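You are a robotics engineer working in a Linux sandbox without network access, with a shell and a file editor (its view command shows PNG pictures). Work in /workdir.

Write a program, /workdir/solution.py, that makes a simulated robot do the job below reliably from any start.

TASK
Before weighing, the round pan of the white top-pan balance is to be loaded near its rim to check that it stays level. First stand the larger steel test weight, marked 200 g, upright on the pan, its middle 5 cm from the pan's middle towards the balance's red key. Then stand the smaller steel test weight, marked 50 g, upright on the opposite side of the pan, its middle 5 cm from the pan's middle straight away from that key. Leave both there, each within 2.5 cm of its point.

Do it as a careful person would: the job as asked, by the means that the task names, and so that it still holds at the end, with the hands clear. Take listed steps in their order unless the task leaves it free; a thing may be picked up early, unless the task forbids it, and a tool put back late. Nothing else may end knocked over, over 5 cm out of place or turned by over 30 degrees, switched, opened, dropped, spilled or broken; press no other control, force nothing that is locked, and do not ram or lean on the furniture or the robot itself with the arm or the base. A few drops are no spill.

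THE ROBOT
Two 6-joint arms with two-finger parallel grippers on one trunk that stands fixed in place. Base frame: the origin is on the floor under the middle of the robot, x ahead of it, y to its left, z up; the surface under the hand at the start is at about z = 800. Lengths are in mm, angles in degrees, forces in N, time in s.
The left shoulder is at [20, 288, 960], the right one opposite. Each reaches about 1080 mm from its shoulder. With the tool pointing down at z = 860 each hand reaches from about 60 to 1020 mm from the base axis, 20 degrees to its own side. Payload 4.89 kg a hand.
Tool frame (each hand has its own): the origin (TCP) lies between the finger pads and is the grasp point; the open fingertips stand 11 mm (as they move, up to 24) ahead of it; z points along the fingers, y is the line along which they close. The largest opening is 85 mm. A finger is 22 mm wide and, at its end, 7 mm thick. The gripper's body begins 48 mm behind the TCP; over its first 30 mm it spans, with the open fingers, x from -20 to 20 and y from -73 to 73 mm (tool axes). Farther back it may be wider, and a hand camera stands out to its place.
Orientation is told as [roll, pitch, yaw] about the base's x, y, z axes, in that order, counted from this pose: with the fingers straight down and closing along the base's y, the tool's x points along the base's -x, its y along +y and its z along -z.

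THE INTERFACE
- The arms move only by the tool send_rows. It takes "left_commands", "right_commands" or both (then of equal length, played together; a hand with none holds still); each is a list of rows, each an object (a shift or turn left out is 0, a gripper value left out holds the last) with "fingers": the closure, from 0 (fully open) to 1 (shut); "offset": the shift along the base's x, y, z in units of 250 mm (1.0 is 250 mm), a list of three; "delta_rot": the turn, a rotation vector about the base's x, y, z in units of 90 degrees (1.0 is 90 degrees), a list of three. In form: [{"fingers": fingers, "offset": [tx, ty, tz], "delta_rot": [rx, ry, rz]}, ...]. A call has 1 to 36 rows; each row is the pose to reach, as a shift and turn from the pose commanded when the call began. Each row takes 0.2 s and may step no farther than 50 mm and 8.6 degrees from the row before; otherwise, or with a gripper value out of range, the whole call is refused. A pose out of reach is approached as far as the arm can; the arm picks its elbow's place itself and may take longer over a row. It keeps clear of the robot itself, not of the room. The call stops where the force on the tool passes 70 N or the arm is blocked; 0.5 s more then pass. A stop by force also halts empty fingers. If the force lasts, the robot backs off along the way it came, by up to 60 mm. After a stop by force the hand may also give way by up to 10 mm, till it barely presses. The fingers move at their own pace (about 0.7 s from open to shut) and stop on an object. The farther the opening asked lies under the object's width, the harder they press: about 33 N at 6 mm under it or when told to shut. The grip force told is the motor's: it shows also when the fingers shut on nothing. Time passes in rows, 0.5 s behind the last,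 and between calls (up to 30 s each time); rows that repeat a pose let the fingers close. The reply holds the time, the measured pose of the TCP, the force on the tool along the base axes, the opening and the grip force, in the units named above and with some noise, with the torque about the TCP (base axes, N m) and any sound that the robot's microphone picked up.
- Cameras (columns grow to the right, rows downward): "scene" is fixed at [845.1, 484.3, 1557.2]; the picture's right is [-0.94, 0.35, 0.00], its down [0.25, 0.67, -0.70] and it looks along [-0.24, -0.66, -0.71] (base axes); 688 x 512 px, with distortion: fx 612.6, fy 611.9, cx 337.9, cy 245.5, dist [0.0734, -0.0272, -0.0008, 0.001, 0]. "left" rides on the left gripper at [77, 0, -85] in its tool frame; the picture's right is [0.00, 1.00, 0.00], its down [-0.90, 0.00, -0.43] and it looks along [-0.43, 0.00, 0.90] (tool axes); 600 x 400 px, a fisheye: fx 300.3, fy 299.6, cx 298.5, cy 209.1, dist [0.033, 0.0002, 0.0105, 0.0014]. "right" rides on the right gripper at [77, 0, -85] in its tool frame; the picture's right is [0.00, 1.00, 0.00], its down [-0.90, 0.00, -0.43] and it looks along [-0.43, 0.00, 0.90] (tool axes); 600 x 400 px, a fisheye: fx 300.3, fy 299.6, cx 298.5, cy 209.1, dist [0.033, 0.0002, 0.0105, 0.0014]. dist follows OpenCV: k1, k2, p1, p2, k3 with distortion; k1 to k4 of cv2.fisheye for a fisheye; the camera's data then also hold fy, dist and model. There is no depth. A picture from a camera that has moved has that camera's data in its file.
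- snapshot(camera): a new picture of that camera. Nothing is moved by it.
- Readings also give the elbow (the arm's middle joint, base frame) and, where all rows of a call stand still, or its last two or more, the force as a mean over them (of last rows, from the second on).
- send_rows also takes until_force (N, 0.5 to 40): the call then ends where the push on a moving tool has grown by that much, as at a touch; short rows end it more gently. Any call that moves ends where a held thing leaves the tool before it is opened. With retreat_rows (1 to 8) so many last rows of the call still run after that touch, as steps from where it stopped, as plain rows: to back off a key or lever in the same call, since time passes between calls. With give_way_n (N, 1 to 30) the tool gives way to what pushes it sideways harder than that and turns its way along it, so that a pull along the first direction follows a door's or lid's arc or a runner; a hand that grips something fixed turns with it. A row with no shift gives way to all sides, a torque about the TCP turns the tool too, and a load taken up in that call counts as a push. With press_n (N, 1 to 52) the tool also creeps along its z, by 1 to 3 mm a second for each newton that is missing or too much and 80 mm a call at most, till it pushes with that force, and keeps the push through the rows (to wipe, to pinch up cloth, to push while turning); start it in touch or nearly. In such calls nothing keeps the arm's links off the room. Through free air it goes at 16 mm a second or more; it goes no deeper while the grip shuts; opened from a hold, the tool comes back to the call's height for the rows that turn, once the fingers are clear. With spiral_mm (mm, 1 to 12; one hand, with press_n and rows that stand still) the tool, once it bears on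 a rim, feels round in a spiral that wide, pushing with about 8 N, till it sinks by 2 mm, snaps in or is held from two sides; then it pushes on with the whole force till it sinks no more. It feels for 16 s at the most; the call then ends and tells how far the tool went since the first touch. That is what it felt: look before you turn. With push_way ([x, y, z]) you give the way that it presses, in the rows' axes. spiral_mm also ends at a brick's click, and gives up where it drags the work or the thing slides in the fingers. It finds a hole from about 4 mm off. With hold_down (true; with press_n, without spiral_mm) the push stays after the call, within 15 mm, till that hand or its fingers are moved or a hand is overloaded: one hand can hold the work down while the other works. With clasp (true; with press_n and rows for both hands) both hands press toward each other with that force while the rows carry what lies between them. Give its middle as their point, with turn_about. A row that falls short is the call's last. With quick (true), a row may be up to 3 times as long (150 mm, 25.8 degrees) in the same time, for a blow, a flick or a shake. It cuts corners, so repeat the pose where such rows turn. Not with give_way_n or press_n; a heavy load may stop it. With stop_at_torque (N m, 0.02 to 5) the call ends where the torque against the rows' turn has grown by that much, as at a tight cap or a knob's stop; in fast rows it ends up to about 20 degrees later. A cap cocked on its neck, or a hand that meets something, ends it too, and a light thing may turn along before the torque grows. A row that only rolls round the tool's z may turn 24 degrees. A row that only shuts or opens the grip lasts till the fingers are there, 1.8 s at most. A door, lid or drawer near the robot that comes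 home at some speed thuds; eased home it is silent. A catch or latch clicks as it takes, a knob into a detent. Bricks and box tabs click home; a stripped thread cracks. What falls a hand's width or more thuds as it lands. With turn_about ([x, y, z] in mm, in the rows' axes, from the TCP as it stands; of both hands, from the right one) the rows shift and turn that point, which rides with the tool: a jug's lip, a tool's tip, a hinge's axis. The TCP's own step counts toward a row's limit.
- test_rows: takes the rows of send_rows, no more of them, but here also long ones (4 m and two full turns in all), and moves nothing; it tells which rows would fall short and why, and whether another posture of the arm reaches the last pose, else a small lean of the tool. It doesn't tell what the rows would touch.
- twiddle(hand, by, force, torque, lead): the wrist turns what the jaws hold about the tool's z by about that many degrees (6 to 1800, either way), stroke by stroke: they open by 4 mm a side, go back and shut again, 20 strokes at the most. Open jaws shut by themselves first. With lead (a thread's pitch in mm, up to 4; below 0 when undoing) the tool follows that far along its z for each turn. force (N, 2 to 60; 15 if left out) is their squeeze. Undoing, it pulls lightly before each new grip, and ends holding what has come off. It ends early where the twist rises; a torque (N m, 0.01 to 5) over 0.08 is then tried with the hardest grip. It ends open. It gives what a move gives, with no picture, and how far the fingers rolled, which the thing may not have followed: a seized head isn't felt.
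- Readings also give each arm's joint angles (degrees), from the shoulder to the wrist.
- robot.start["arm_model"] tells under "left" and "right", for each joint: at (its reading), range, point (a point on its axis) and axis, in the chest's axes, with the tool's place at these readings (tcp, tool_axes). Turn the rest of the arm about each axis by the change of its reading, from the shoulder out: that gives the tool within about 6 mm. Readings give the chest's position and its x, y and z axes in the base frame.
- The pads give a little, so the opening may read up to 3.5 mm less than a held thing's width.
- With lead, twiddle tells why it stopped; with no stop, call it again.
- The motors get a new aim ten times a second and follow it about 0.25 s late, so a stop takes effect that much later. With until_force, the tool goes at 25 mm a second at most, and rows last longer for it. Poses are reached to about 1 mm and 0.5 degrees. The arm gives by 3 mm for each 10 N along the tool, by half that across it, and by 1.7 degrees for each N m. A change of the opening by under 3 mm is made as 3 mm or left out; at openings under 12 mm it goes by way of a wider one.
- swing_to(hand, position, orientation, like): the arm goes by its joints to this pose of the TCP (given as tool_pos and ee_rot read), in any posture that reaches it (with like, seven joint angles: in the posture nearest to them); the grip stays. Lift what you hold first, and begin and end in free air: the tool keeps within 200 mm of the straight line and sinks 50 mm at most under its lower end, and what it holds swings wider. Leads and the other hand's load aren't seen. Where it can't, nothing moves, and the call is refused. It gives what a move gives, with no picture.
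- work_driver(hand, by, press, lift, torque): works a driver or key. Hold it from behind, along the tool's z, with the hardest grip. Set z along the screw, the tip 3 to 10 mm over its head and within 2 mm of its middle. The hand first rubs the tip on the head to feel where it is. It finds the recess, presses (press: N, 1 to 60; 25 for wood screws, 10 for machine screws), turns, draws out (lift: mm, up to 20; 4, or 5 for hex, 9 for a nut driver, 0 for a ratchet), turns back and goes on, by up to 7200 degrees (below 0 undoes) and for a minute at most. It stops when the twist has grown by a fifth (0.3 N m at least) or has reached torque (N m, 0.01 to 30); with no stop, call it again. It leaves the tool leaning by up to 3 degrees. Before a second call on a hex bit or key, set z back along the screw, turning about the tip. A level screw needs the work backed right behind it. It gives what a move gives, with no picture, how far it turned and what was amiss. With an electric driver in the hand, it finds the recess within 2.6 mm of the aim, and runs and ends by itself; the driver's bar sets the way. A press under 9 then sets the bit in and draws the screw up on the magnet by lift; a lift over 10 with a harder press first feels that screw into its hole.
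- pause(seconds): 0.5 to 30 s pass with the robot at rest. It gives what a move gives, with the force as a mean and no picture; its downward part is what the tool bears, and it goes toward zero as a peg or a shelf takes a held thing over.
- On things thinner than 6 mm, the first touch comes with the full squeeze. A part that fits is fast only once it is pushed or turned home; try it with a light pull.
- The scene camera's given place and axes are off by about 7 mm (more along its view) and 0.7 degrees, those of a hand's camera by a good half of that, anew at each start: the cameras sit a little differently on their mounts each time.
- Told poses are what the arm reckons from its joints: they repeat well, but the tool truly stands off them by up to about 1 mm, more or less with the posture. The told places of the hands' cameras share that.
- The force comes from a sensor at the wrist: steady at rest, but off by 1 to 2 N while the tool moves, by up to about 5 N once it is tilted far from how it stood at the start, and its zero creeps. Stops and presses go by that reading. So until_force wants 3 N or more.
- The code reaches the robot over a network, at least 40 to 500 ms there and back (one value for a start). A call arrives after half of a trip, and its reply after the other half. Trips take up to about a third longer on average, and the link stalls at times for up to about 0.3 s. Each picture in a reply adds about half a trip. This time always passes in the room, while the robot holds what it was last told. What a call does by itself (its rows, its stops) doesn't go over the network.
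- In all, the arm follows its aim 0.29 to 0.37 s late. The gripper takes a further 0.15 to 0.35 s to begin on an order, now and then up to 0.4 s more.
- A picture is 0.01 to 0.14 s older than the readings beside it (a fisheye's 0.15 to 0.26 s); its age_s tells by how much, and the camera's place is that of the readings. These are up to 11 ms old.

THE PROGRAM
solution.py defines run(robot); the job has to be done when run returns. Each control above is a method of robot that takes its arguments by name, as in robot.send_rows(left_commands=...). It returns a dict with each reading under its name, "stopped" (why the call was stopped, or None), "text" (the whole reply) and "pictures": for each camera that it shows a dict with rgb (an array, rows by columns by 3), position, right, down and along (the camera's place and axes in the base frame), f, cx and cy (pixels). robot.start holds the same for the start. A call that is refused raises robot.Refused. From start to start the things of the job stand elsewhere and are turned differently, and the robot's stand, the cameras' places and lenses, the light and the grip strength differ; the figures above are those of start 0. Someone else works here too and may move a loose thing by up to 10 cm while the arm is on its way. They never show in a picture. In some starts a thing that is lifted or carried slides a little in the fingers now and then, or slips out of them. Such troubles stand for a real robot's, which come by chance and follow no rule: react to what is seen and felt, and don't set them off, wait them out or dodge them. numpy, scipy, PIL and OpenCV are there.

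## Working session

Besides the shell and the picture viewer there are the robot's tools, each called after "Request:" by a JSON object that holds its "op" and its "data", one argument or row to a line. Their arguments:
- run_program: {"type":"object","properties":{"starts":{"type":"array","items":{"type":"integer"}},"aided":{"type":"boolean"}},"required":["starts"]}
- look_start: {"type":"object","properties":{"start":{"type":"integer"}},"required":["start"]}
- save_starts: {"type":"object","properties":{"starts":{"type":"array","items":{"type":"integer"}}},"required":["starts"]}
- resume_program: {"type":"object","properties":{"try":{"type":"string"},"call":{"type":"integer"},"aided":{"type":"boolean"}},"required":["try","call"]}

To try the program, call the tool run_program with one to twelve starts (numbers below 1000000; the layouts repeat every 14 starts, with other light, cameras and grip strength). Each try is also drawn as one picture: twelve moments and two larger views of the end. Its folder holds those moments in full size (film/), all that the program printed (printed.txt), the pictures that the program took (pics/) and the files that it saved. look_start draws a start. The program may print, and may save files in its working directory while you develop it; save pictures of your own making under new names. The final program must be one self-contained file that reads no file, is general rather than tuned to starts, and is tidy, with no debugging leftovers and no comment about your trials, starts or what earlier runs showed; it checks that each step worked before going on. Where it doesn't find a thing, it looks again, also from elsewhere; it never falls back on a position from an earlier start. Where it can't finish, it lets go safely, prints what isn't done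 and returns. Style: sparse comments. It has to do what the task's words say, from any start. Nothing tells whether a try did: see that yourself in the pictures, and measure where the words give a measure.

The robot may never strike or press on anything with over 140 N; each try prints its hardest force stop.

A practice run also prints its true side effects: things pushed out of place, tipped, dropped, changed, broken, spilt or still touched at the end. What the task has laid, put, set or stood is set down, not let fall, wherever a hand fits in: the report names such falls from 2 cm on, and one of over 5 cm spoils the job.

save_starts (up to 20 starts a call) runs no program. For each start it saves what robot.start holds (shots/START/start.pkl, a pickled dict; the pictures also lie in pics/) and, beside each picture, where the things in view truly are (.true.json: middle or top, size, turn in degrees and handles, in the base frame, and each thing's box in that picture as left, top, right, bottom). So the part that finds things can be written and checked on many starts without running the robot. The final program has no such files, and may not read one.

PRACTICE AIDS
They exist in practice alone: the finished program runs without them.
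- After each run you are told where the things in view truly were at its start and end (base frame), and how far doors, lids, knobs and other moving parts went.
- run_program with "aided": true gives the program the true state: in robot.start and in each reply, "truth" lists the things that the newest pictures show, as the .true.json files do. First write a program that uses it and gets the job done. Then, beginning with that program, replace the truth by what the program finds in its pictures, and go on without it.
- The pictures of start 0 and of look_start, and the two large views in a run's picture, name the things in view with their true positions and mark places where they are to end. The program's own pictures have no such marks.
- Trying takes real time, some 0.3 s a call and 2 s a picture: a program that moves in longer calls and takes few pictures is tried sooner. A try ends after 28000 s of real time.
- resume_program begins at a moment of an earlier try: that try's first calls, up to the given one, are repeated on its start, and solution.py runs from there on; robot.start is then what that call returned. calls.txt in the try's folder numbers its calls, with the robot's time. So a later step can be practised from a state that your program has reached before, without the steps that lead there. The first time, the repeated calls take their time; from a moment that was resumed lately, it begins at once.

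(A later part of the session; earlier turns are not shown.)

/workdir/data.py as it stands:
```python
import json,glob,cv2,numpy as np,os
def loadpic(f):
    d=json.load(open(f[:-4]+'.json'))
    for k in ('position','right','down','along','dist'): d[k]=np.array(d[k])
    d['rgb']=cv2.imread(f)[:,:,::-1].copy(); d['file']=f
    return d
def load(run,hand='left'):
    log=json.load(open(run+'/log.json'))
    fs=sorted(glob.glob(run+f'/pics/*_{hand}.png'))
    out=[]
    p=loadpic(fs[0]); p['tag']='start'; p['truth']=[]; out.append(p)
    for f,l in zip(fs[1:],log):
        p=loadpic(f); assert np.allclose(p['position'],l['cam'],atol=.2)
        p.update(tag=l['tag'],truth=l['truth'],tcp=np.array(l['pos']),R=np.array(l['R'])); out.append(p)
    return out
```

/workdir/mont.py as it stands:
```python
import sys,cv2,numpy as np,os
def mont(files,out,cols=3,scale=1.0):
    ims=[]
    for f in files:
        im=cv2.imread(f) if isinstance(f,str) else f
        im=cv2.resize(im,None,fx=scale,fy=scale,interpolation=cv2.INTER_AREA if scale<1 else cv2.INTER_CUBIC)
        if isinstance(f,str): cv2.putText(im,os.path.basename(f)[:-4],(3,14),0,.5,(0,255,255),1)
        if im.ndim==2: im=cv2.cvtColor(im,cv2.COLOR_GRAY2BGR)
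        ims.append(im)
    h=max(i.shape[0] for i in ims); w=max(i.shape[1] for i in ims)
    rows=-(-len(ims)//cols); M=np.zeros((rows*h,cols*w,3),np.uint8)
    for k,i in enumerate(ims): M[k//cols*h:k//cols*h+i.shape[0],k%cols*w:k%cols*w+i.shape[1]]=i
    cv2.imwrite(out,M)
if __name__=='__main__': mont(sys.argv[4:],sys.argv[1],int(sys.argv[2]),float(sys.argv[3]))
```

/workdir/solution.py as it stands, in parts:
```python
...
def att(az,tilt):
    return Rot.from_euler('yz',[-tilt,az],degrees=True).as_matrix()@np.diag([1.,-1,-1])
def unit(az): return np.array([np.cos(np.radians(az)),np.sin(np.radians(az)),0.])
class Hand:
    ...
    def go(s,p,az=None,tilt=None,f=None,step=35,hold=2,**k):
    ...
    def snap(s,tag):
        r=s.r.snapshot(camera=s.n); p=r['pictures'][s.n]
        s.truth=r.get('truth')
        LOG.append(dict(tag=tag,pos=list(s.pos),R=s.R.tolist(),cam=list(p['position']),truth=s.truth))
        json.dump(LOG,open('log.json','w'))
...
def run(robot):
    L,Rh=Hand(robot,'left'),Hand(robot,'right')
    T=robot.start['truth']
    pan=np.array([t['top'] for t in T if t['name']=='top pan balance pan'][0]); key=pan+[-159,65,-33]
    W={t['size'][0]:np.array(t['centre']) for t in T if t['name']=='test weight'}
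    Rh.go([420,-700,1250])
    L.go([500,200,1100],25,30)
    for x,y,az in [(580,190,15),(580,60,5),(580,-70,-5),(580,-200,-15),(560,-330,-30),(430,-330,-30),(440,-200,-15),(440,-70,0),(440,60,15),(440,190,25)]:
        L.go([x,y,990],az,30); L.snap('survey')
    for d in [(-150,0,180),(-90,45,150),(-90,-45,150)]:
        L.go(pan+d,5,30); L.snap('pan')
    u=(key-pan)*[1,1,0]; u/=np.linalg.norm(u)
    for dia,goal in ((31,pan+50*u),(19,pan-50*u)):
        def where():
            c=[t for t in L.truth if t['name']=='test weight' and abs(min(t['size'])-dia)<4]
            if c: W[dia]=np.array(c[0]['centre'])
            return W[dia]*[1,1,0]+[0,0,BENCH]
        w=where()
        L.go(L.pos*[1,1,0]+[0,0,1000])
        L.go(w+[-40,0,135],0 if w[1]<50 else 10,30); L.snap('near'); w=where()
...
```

View /workdir/pics/m.png

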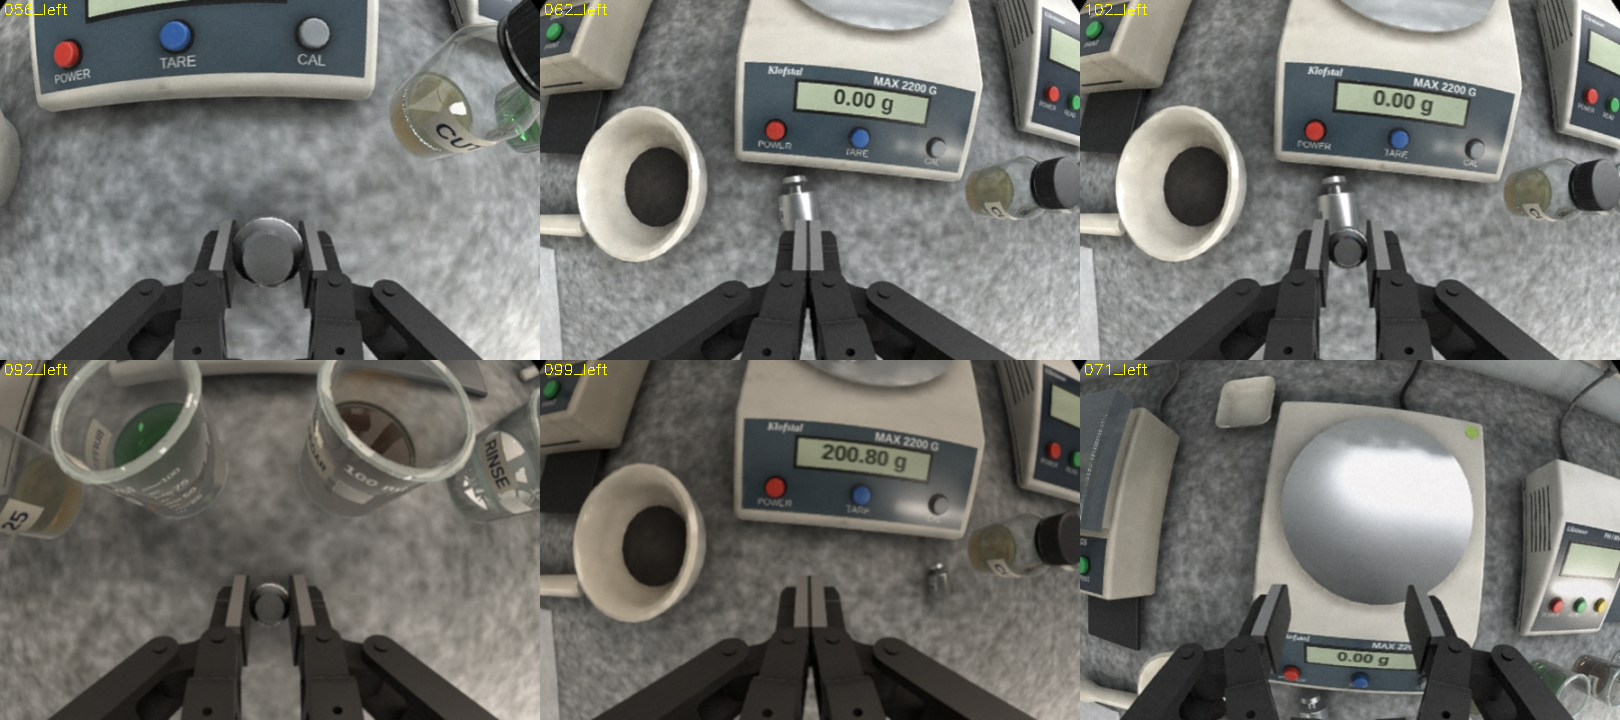

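```bash
cd /workdir; cat > vis.py <<'E'
import cv2
import numpy as np
from scipy.optimize import least_squares
from scipy.spatial.transform import Rotation

BENCH = 800.0


def blur(image, sigma):
    return cv2.GaussianBlur(image, (0, 0), sigma)


class Grid:
    """A level raster in the base frame: rows run along x, columns along y."""

    def __init__(self, low, high, step):
        self.low, self.step = np.array(low[:2], float), step
        xs, ys = (np.arange(low[i], high[i], step, dtype=np.float32) for i in (0, 1))
        self.xy = np.stack(np.meshgrid(xs, ys, indexing="ij"), -1)
        self.shape = self.xy.shape[:2]

    @classmethod
    def around(cls, point, half, step):
        return cls(point[:2] - half, point[:2] + half, step)

    def at(self, z):
        return np.dstack([self.xy, np.full(self.shape, z, np.float32)])

    def place(self, index):
        return self.low + np.asarray(index) * self.step

    def read(self, image, xy):
        index = ((xy - self.low) / self.step).astype(np.float32)
        return cv2.remap(image, index[..., 1], index[..., 0], cv2.INTER_LINEAR)


class View:
    """A hand camera's picture, with the gripper masked out."""

    def __init__(self, picture, tcp, tool, opening, mount):
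        self.rgb = np.ascontiguousarray(picture["rgb"])
        self.grey = np.log(self.rgb.astype(np.float32).mean(2) + 12)
        self.focal = np.array([picture["f"], picture["fy"]], np.float32)
        self.middle = np.array([picture["cx"], picture["cy"]], np.float32)
        self.dist = [float(k) for k in picture["dist"]]
        self.told = np.array(picture["position"]), np.array([picture[k] for k in ("right", "down", "along")]).T
        self.correct(mount)
        self.clear = np.zeros(self.grey.shape, np.float32)
        self.clear[3:-3, 3:-3] = 1
        gap = opening / 2 - 6
        for side in (-1, 1):
            for xs, ys, zs in (((-16, 16), (gap, gap + 24), (-30, 30 - opening / 6)),
                               ((-24, 24), (gap, 85), (-70, -12)), ((-30, 30), (0, 85), (-75, -42))):
                corners = np.array([[x, side * y, z] for x in xs for y in ys for z in zs])
                cv2.fillConvexPoly(self.clear, cv2.convexHull(self.project(tcp + corners @ tool.T).astype(np.int32)), 0)

    def correct(self, mount):
        position, axes = self.told
        self.position = position + axes @ mount[:3]
        self.axes = axes @ Rotation.from_rotvec(mount[3:], degrees=True).as_matrix()

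    def project(self, points):
        local = (points - self.position).astype(np.float32) @ self.axes.astype(np.float32)
        radius = np.hypot(local[..., 0], local[..., 1]) + 1e-6
        angle = np.minimum(np.arctan2(radius, local[..., 2]), 1.5)
        k1, k2, k3, k4 = self.dist
        a2 = angle * angle
        bent = angle * (1 + a2 * (k1 + a2 * (k2 + a2 * (k3 + a2 * k4))))
        return local[..., :2] * (bent / radius)[..., None] * self.focal + self.middle

    def rectify(self, grid, z, image=None, slant=55):
        """The picture laid on the plane z, and where that is valid."""
        points = grid.at(z)
        pixels = self.project(points)
        flat = cv2.remap(self.grey if image is None else image, pixels, None, cv2.INTER_CUBIC,
                         borderMode=cv2.BORDER_REPLICATE)
        off = grid.xy - self.position[:2].astype(np.float32)
        steep = np.hypot(off[..., 0], off[..., 1]) < (self.position[2] - z) * np.tan(np.radians(slant))
        return flat, (cv2.remap(self.clear, pixels, None, cv2.INTER_LINEAR) > 0.99) & steep


def grain(view, grid, z):
    flat, valid = view.rectify(grid, z)
    return blur(flat, 1.2 / grid.step) - blur(flat, 5 / grid.step), valid


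def calibrate(views, grid):
    """The camera's offset on its mount and the bench's height, from the bench's grain seen in pairs of views."""
    flats = [grain(v, grid, BENCH) for v in views]
    size, search = int(20 / grid.step), int(15 / grid.step)
    wide = 2 * (size + search) + 1
    inner = [cv2.erode(valid.astype(np.uint8), np.ones((wide, wide)), borderValue=0) for _, valid in flats]
    pairs = []
    for row in range(0, grid.shape[0], size * 2):
        for col in range(0, grid.shape[1], size * 2):
            seen = [i for i in range(len(views)) if inner[i][row, col]]
            for i, j in ((i, j) for i in seen for j in seen if i < j):
                patch = flats[i][0][row - size:row + size + 1, col - size:col + size + 1]
                area = flats[j][0][row - wide // 2:row + wide // 2 + 1, col - wide // 2:col + wide // 2 + 1]
                match = cv2.matchTemplate(area, patch, cv2.TM_CCOEFF_NORMED)
                index, best = peak(match)
                if best > 0.7 and np.abs(index - search).max() < search - 1:
                    pairs.append((i, j, *grid.place((row, col)), *grid.place(index - search + (row, col))))
    if len(pairs) < 30:
        return np.zeros(6), BENCH
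    pairs = np.array(pairs)
    which = pairs[:, :2].astype(int)
    spots = np.dstack([pairs[:, 2:].reshape(-1, 2, 2), np.full(which.shape, BENCH)])
    origins = np.array([v.position for v in views])[which]
    axes = np.array([v.axes for v in views])[which]
    rays = np.einsum("nkji,nkj->nki", axes, spots - origins)

    def errors(x):
        starts = origins + axes @ x[:3] + x[7:].reshape(-1, 3)[which]
        ways = np.einsum("nkij,nkj->nki", axes, rays @ Rotation.from_rotvec(x[3:6], degrees=True).as_matrix().T)
        hits = starts[..., :2] + ways[..., :2] * (BENCH + x[6] - starts[..., 2:]) / ways[..., 2:]
        miss = (hits[:, 0] - hits[:, 1]).ravel()
        return np.r_[np.sign(miss) * np.sqrt(np.log1p((miss / 0.7) ** 2)), x[:3] / 3, x[3:6] / 0.4, x[6] / 1.5, x[7:] / 0.4]

    x = least_squares(errors, np.zeros(7 + 3 * len(views)), max_nfev=30).x
    global DBG; DBG=(len(pairs),x,np.median(np.abs(errors(x*0)[:2*len(pairs)])),np.median(np.abs(errors(x)[:2*len(pairs)])),np.median(np.abs(errors(np.r_[x[:7],x[7:]*0])[:2*len(pairs)])),(which==0).sum())
    return x[:6], BENCH + x[6]


def peak(image):
    """The place of the maximum, between pixels, and its value."""
    index = np.array(np.unravel_index(np.argmax(image), image.shape))
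    place = index.astype(float)
    for axis, step in enumerate(np.eye(2, dtype=int)):
        if 0 < index[axis] < image.shape[axis] - 1:
            before, top, after = (image[tuple(index + k * step)] for k in (-1, 0, 1))
            place[axis] += 0.5 * (after - before) / max(2 * top - before - after, 1e-9)
    return place, float(image[tuple(index)])
E
cat >> data.py <<'E'
import pickle
from scipy.spatial.transform import Rotation as Rot
def start_tool(run):
    s=int(run.rstrip('/').split('start')[1]); st=pickle.load(open(f'shots/{s}/start.pkl','rb'))
    return np.array(st['left_tool_pos']),Rot.from_euler('xyz',st['left_ee_rot'],degrees=True).as_matrix()@np.diag([-1.,1,-1])
def views(run,V):
    P=load(run); P[0]['tcp'],P[0]['R']=start_tool(run); out=[]
    for p in P:
        v=V.View(p,p['tcp'],p['R'],85 if p['tag'] in('start','survey','pan','near','check') else 45,np.zeros(6)); v.tag=p['tag']; v.truth=p['truth']; v.file=p['file']; out.append(v)
    return out
RUNS=sorted(glob.glob('runs/00[34]_start*'),key=lambda r:int(r.split('start')[1]))
E
cat > t_cal.py <<'E'
import vis as V, time
from data import *
np.set_printoptions(precision=2,suppress=True,linewidth=200)
C={}
for run in RUNS:
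    W=views(run,V); S=[v for v in W if v.tag in('start','survey')]
    t=time.time(); m,z=V.calibrate(S,V.Grid((280,-520),(760,380),1.25))
    n,x,a,b,c,k=V.DBG
    print(run[9:],n,k,m,round(z,1),'res %.2f %.2f %.2f'%(a,b,c),'pv',np.abs(x[7:].reshape(-1,3)).max(0),round(time.time()-t,1))
    C[run]=(m,z)
pickle.dump(C,open('cal.pkl','wb'))
E
python3 t_cal.py
```

```text
start0 661 241 [ 2.98 -2.69  0.17  0.5  -0.11  0.02] 800.2 res 1.50 0.15 0.39 pv [0.32 0.28 0.29] 1.0
start1 595 177 [ 2.51 -0.87  3.81 -0.12  0.02  0.17] 800.6 res 1.40 0.12 0.31 pv [0.38 0.2  0.45] 0.9
start2 551 183 [ 3.77  0.54  4.24  0.26  0.14 -0.18] 800.3 res 1.59 0.15 0.35 pv [0.31 0.4  0.56] 0.9
start3 902 123 [-2.24  5.07 -4.22 -0.24 -0.15 -0.3 ] 798.8 res 1.71 0.14 0.27 pv [0.18 0.21 0.48] 1.0
start4 490 98 [ 0.   -0.86 -1.85 -0.27  0.43 -0.48] 799.9 res 1.57 0.14 0.34 pv [0.2  0.23 0.24] 0.8
start5 1013 276 [ 1.5   0.5  -4.73 -0.13 -0.24 -0.12] 799.5 res 1.51 0.12 0.37 pv [0.36 0.26 0.41] 1.1
start6 1011 259 [ 7.33  3.3  -0.35  0.05 -0.21  0.09] 800.0 res 1.37 0.14 0.27 pv [0.18 0.18 0.4 ] 1.0
start7 1055 306 [ 0.    1.8   2.03 -0.14  0.22  0.28] 800.3 res 1.17 0.19 0.36 pv [0.32 0.25 0.45] 1.0
start8 593 196 [2.29 2.95 4.49 0.04 0.21 0.01] 800.8 res 1.65 0.16 0.25 pv [0.3  0.3  0.22] 0.9
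start9 1119 7 [3.61 3.28 1.59 0.   0.39 0.24] 800.5 res 1.19 0.10 0.33 pv [0.32 0.3  0.34] 1.0
start10 1592 481 [ 4.38  3.63 -0.14 -0.02 -0.11 -0.24] 799.1 res 1.55 0.11 0.27 pv [0.42 0.35 0.4 ] 1.1
start11 940 249 [ 0.76  3.01  0.54 -0.33  0.22  0.23] 799.9 res 1.13 0.18 0.35 pv [0.32 0.24 0.36] 1.2
start12 595 156 [-2.28  2.31  1.38 -0.08 -0.33 -0.45] 800.2 res 1.15 0.15 0.32 pv [0.22 0.23 0.37] 1.0
start13 960 240 [ 2.79 -0.82  2.54 -0.05 -0.12  0.56] 800.0 res 1.46 0.12 0.27 pv [0.23 0.29 0.73] 1.0
```

```bash
cd /workdir; cp solution.py aided1.py; python3 - <<'E'
s=open('aided1.py').read()
head=s[:s.index("    u=(key-pan)")]
head=head.replace("    for d in [(-150,0,180),(-90,45,150),(-90,-45,150)]:\n        L.go(pan+d,5,30); L.snap('pan')\n","")
s=head+'''
    def corner(az,t,Lt=23):
        R=att(az,t); return Lt*R[:,2]-np.sign(t)*11*R[:,0]
    spot=pan*[1,1,0]+[-330,60,800]
    for t,ws in ((0,(85,45,31,19)),(30,(45,31,19)),(55,(45,19)),(-35,(19,)),(-42,(19,))):
        L.go(spot+[0,0,90],15,t)
        for w in ws:
            L.go(spot-corner(15,t)+[0,0,10],f=1-w/85,hold=4)
            L.go(spot-corner(15,t)+[0,0,-16],step=1.5,hold=0,until_force=4)
            r=robot.pause(seconds=1); P('TOUCH',t,w,r['left_tool_pos'],r['left_ee_rot'],r['left_mean force'],r['left_torque'],r['left_gripper_width'])
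            L.last=r
            if t==-42: robot.snapshot(camera='scene')
            L.go(L.pos+[0,0,15])
        L.go(spot+[0,0,90])
    for dia,dst,az in ((31,spot,15),(19,spot+[0,-120,0],-10)):
        w=W[dia]*[1,1,0]+[0,0,800]
        L.go(w+[0,0,120],-10,55,f=1-(dia+26)/85)
        g=w+[0,0,2]+unit(-10)*(-dia/2+2)-corner(-10,55)
        L.go(g+[0,0,40]); L.go(g,step=10); L.go(g,f=1,hold=4); L.go(g+[0,0,70])
        L.go(dst+[0,0,110],az); L.go(dst+[0,0,110],az,-35); L.go(dst+[0,0,45])
        L.go(dst+[0,0,15],step=1.5,hold=0,until_force=4); L.go(L.pos,f=1-(dia+26)/85,hold=4)
        L.go(L.pos+[0,0,90],step=15); L.go(dst+[-30,0,130],az,30,f=0); L.snap('near')
        c=[np.array(t['centre']) for t in L.truth if t['name']=='test weight' and np.linalg.norm(np.array(t['centre'])-dst)<60][0]
        P([t for t in L.truth if t['name']=='test weight'])
        L.go(c*[1,1,0]+[0,0,835]-unit(az)*24); L.snap('close')
        L.go(L.pos+[0,0,100])
'''
open('solution.py','w').write(s)
E
```

```text
(no output)
```

Request:
{"op": "run_program", "data": {
  "starts": [0],
  "aided": true
}}

```text
start 0: the program ran to its end; ended at 199 s after 110 calls; force stops 0; side effects: weight tipped; weight tipped; picture: runs/005_start0/film.png
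truly, at the start (base frame, mm): test weight middle [560.0, -128.0, 822.0], turned 4.0 degrees; top pan balance pan top [820.0, 100.0, 872.0], turned -90.0 degrees; test weight middle [456.0, -245.0, 814.0], turned -8.0 degrees; sample bottle cap middle [635.0, -40.0, 897.0], turned -90.0 degrees; top pan balance tare key middle [661.0, 100.0, 839.0], slid to -0.0 (shut 0.0, open 3.0); top pan balance power key middle [661.0, 165.0, 839.0], slid to -0.0 (shut 0.0, open 3.0); top pan balance cal key middle [661.0, 35.0, 839.0], slid to -0.0 (shut 0.0, open 3.0); mortar middle [610.0, 270.0, 832.0], turned -90.0 degrees; sample bottle middle [635.0, -40.0, 851.0], turned -90.0 degrees; acidity meter electrode holder middle [804.0, -283.0, 1052.0], slid to 0.1 (shut 0.0, open 110.0); glass beaker middle [645.0, -310.0, 836.0], turned -90.0 degrees; glass beaker middle [645.0, -220.0, 836.0], turned -90.0 degrees; top pan balance middle [780.0, 100.0, 836.0], turned -90.0 degrees; glass beaker middle [660.0, -400.0, 847.0], turned -90.0 degrees; glass beaker middle [645.0, -130.0, 836.0], turned -90.0 degrees; tag printer print key middle [740.0, 385.0, 890.0], slid to -0.0 (shut 0.0, open 3.0)
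truly, at the end (base frame, mm): test weight middle [486.0, 168.0, 815.0], turned -75.0 degrees; top pan balance pan top [820.0, 100.0, 872.0], turned -90.0 degrees; test weight middle [480.0, 37.0, 810.0], turned 80.0 degrees; sample bottle cap middle [635.0, -40.0, 897.0], turned -90.0 degrees; sample bottle middle [635.0, -40.0, 851.0], turned -90.0 degrees; top pan balance cal key middle [661.0, 35.0, 839.0], slid to -0.0 (shut 0.0, open 3.0); top pan balance tare key middle [661.0, 100.0, 839.0], slid to -0.0 (shut 0.0, open 3.0); top pan balance power key middle [661.0, 165.0, 839.0], slid to -0.0 (shut 0.0, open 3.0); glass beaker middle [645.0, -130.0, 836.0], turned -90.0 degrees; mortar middle [610.0, 270.0, 832.0], turned -90.0 degrees; acidity meter power key middle [742.0, -110.0, 842.0], slid to -0.0 (shut 0.0, open 3.0); glass beaker middle [645.0, -220.0, 836.0], turned -90.0 degrees; acidity meter read key middle [742.0, -150.0, 842.0], slid to -0.0 (shut 0.0, open 3.0); top pan balance middle [780.0, 100.0, 836.0], turned -90.0 degrees; acidity meter cal key middle [742.0, -190.0, 842.0], slid to -0.0 (shut 0.0, open 3.0); glass beaker middle [645.0, -310.0, 836.0], turned -90.0 degrees
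truly, parts that move: top pan balance tare key slides from 0 (shut) to 3 (open) mm: -0 at the start, -0 to -0 on the way, -0 at the end; top pan balance power key slides from 0 (shut) to 3 (open) mm: -0 at the start, -0 to -0 on the way, -0 at the end; top pan balance cal key slides from 0 (shut) to 3 (open) mm: -0 at the start, -0 to -0 on the way, -0 at the end; acidity meter electrode holder slides from 0 (shut) to 110 (open) mm: 0.1 at the start, 0.1 to 0.1 on the way, 0.1 at the end; tag printer print key slides from 0 (shut) to 3 (open) mm: -0 at the start, -0 to -0 on the way, -0 at the end; acidity meter power key slides from 0 (shut) to 3 (open) mm: -0 at the start, -0 to -0 on the way, -0 at the end; burette stopcock turns from 0 (shut) to 90 (open) degrees: 0 at the start, 0 to 0 on the way, 0 at the end; acidity meter read key slides from 0 (shut) to 3 (open) mm: -0 at the start, -0 to -0 on the way, -0 at the end
```

```bash
cd /workdir; grep TOUCH runs/005_start0/out.txt; grep "^\[{" runs/005_start0/out.txt | cut -c1-400|tail -1; cat > t_prof.py <<'E'
import vis as V
from data import *
from mont import mont
run='runs/005_start0'
W=views(run,V); m,z=V.calibrate([v for v in W if v.tag in('start','survey')],V.Grid((280,-520),(760,380),1.25))
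ims=[]
for v,c,r in zip([v for v in W if v.tag=='close'],[(486,168),(480,37)],(15.5,9.5)):
    v.correct(m)
    g=V.Grid.around(np.array(c,float),r*2,r/150)
    im,_=v.rectify(g,800+r,v.rgb); im=cv2.convertScaleAbs(im[:,:,::-1],alpha=1.4); ims.append(im); print(v.position,g.step)
sc=sorted(glob.glob(run+'/pics/*scene.png'))[-1]
ims.append(cv2.resize(cv2.imread(sc)[100:400,300:600],(600,600)))
mont(ims,'pics/m.png',3,.85)
E
python3 t_prof.py
```

```text
TOUCH 0 85 [490.0, 160.1, 811.0] [0.2, 0.3, -165.0] [0.0, -0.16, 0.02] [0.0, 0.02, 0.03] 85.1
TOUCH 0 45 [490.2, 160.5, 822.0] [-0.1, -0.1, -164.9] [-0.18, -0.11, -0.19] [0.04, -0.07, 0.03] 45.2
TOUCH 0 31 [490.5, 159.9, 823.6] [-0.1, -0.1, -164.9] [-0.29, -0.42, 0.54] [0.08, -0.03, 0.02] 31.4
TOUCH 0 19 [490.2, 160.1, 824.3] [0.1, 0.2, -164.9] [0.32, 0.07, -0.07] [0.02, 0.07, 0.02] 19.1
TOUCH 30 45 [488.4, 159.7, 824.6] [0.4, 30.1, -164.4] [0.66, -1.38, -1.21] [0.16, -0.06, 0.13] 45.2
TOUCH 30 31 [487.9, 159.7, 826.0] [-0.4, 29.9, -165.3] [0.74, -0.91, -1.12] [0.16, 0.01, 0.13] 31.4
TOUCH 30 19 [488.3, 159.5, 826.5] [0.4, 30.0, -164.9] [0.71, -1.17, -1.18] [0.15, 0.01, 0.14] 19.1
TOUCH 55 45 [477.7, 156.6, 821.8] [-0.2, 54.9, -165.2] [1.81, -2.03, -2.1] [0.18, -0.17, 0.33] 45.2
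TOUCH 55 19 [478.0, 156.9, 823.0] [-0.2, 54.9, -165.2] [1.87, -2.44, -2.12] [0.2, -0.16, 0.35] 19.1
TOUCH -35 19 [493.7, 160.7, 826.1] [0.3, -35.1, -165.4] [-0.82, 0.36, 2.09] [-0.06, -0.22, 0.04] 19.1
TOUCH -42 19 [496.8, 161.9, 825.3] [-0.5, -41.9, -164.9] [-0.93, 0.56, 2.46] [-0.09, -0.32, 0.09] 19.1
[{'name': 'test weight', 'centre': [486.0, 168.0, 815.0], 'size': [31.0, 31.0, 45.0], 'yaw': -75.0, 'tilt': 90, 'foot_top_z': [796.0, 834.0]}, {'name': 'test weight', 'centre': [480.0, 37.0, 810.0], 'size': [19.0, 19.0, 28.0], 'yaw': 80.0, 'tilt': 90, 'foot_top_z': [796.0, 823.0]}]
[490.31209603 167.38753476 945.20514685] 0.10333333333333333
[484.14087335  34.24348361 945.91970966] 0.06333333333333334
```

View /workdir/pics/m.png

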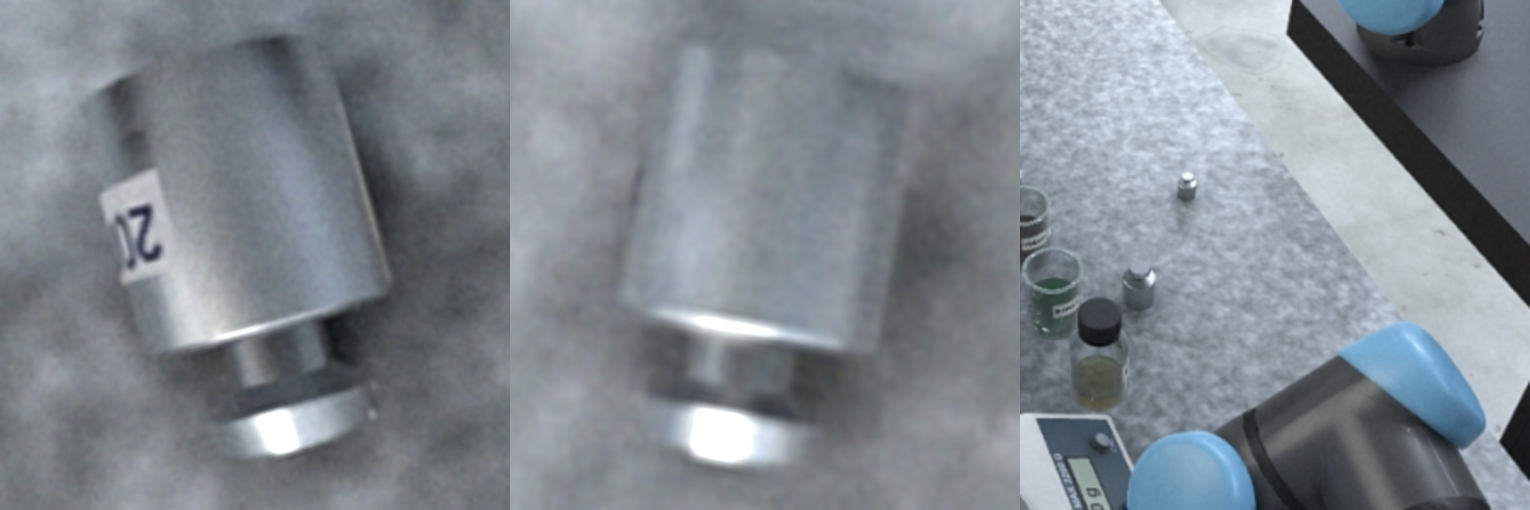

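```bash
cd /workdir; python3 - <<'E'
s=open('aided1.py').read()
head=s[:s.index("    for x,y,az in [(580")]
head=head.replace("truth=s.truth))","truth=s.truth,state=dict(STATE)))").replace("LOG=[]\n","LOG=[]\nSTATE={}\n")
s=head+'''
    json.dump([list(L.r.start['left_tool_pos']),list(L.r.start['left_ee_rot'])],open('start.json','w'))
    rng=np.random.default_rng(int(robot.start['left_tool_pos'][0]*10))
    def survey():
        L.go(L.pos*[1,1,0]+[0,0,1000]); L.go([500,100,1000],15,30,f=0)
        for x,y,az in [(580,190,15),(580,60,5),(580,-70,-5),(580,-200,-15),(560,-330,-30),(430,-330,-30),(440,-200,-15),(440,-70,0),(440,60,15),(440,190,25)]:
            L.go([x,y,990],az,30); L.snap('survey')
    def corner(az,t,Lt=24):
        R=att(az,t); return Lt*R[:,2]-np.sign(t)*11*R[:,0]
    def true(c):
        L.snap('x'); return min([np.array(t['centre']) for t in L.truth if t['name']=='test weight'],key=lambda q:np.linalg.norm(q-c))
    survey()
    spot=pan*[1,1,0]+[-380,110,800]; D={}
    for dia,dst,az in ((31,spot,20),(19,spot+[0,-75,0],15)):
        w=W[dia]*[1,1,0]+[0,0,800]
        L.go(w+[0,0,150],-10,50,f=1-(dia+26)/85)
        g=w+[0,0,2]+unit(-10)*(-dia/2+2)-corner(-10,50)
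        L.go(g+[0,0,40]); L.go(g,step=10); L.go(g,f=1,hold=4); L.go(g+[0,0,70])
        L.go(dst+[0,0,110],az); L.go(dst+[0,0,110],az,-40); L.go(dst+[0,0,40])
        L.go(dst+[0,0,15],step=1.5,hold=0,until_force=4); L.go(L.pos,f=1-(dia+26)/85,hold=4)
        L.go(L.pos+[0,0,120],step=15); L.go(dst+[-30,0,150],az,30); W[dia]=true(dst); D[dia]=az
    for rnd in range(2):
        kinds=list(rng.permutation(['free','front','pan','glass'])[:2]) if rnd==0 else [k for k in rng.permutation(['free','front','pan','glass']) if k not in kinds]
        for dia,kind in zip((31,19),kinds):
            r=dia/2; H=dia*1.46; c=W[dia].astype(float); az=D[dia]; t=30 if c[2]>850 or c[0]>pan[0]-270 and c[1]<pan[1]-150 or kind in('pan','glass') else 0
            if t and abs(az-20)>45 or (not t and 0): kind='free' if kind in('pan','glass') else kind; t=0 if c[2]<850 else t
            floor=c[2]-r
            if kind=='free': az2=rng.uniform(-10,300) if not t else rng.uniform(0,60); dst=pan*[1,1,0]+[rng.uniform(-440,-340),rng.uniform(-250,-60),800]
            if kind=='front':
                az2=rng.choice([rng.uniform(0,50),rng.uniform(140,220)]) if not t else rng.uniform(0,40)
                e=abs(np.cos(np.radians(az2)))*H/2+abs(np.sin(np.radians(az2)))*(r+22)
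                dst=pan*[1,1,0]+[-183-e,rng.uniform(-25,40),800]
            if kind=='pan': az2=rng.uniform(0,40); dst=pan+[rng.uniform(-50,-35),rng.uniform(-10,35),0]
            if kind=='glass': az2=rng.uniform(-15,10); dst=pan*[1,1,0]+[-206-H/2-rng.uniform(0,8),rng.uniform(-330,-200),800]
            def tcp(p,fl,az): return p*[1,1,0]+[0,0,fl+2]-unit(az)*(H*.14+(5 if t else 0))-corner(az,t)
            g=tcp(c,floor,az)
            L.go(g*[1,1,0]+[0,0,1000],az,t,f=1-(dia+22)/85); L.go(g+[0,0,30]); L.go(g,step=10); L.go(g,f=1,hold=4); L.go(g*[1,1,0]+[0,0,960])
            g=tcp(dst,dst[2],az2)
            L.go(g*[1,1,0]+[0,0,970],az2); L.go(g+[0,0,8]); L.go(g+[0,0,-8],step=1.5,hold=0,until_force=4); L.go(L.pos,f=1-(dia+12)/85,hold=4)
            L.go(L.pos*[1,1,0]+[0,0,1000],step=20); W[dia]=true(dst); D[dia]=az2; STATE[dia]=[kind,az2]
        STATE['round']=rnd
        survey()
        for dia in (31,19):
            c=W[dia]; fl=800 if c[2]<850 else 872; az=10 if c[1]>0 else -5
            for d in [(-70,0),(-10,75),(50,0),(-10,-75),(0,0)]:
                L.go([c[0]-24+d[0],c[1]+d[1],max(935,fl+100)],az,30,f=0); L.snap('near%d'%dia)
            L.go(L.pos*[1,1,0]+[0,0,1000])
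'''
open('solution.py','w').write(s); open('lay.py','w').write(s)
E
```

```text
(no output)
```

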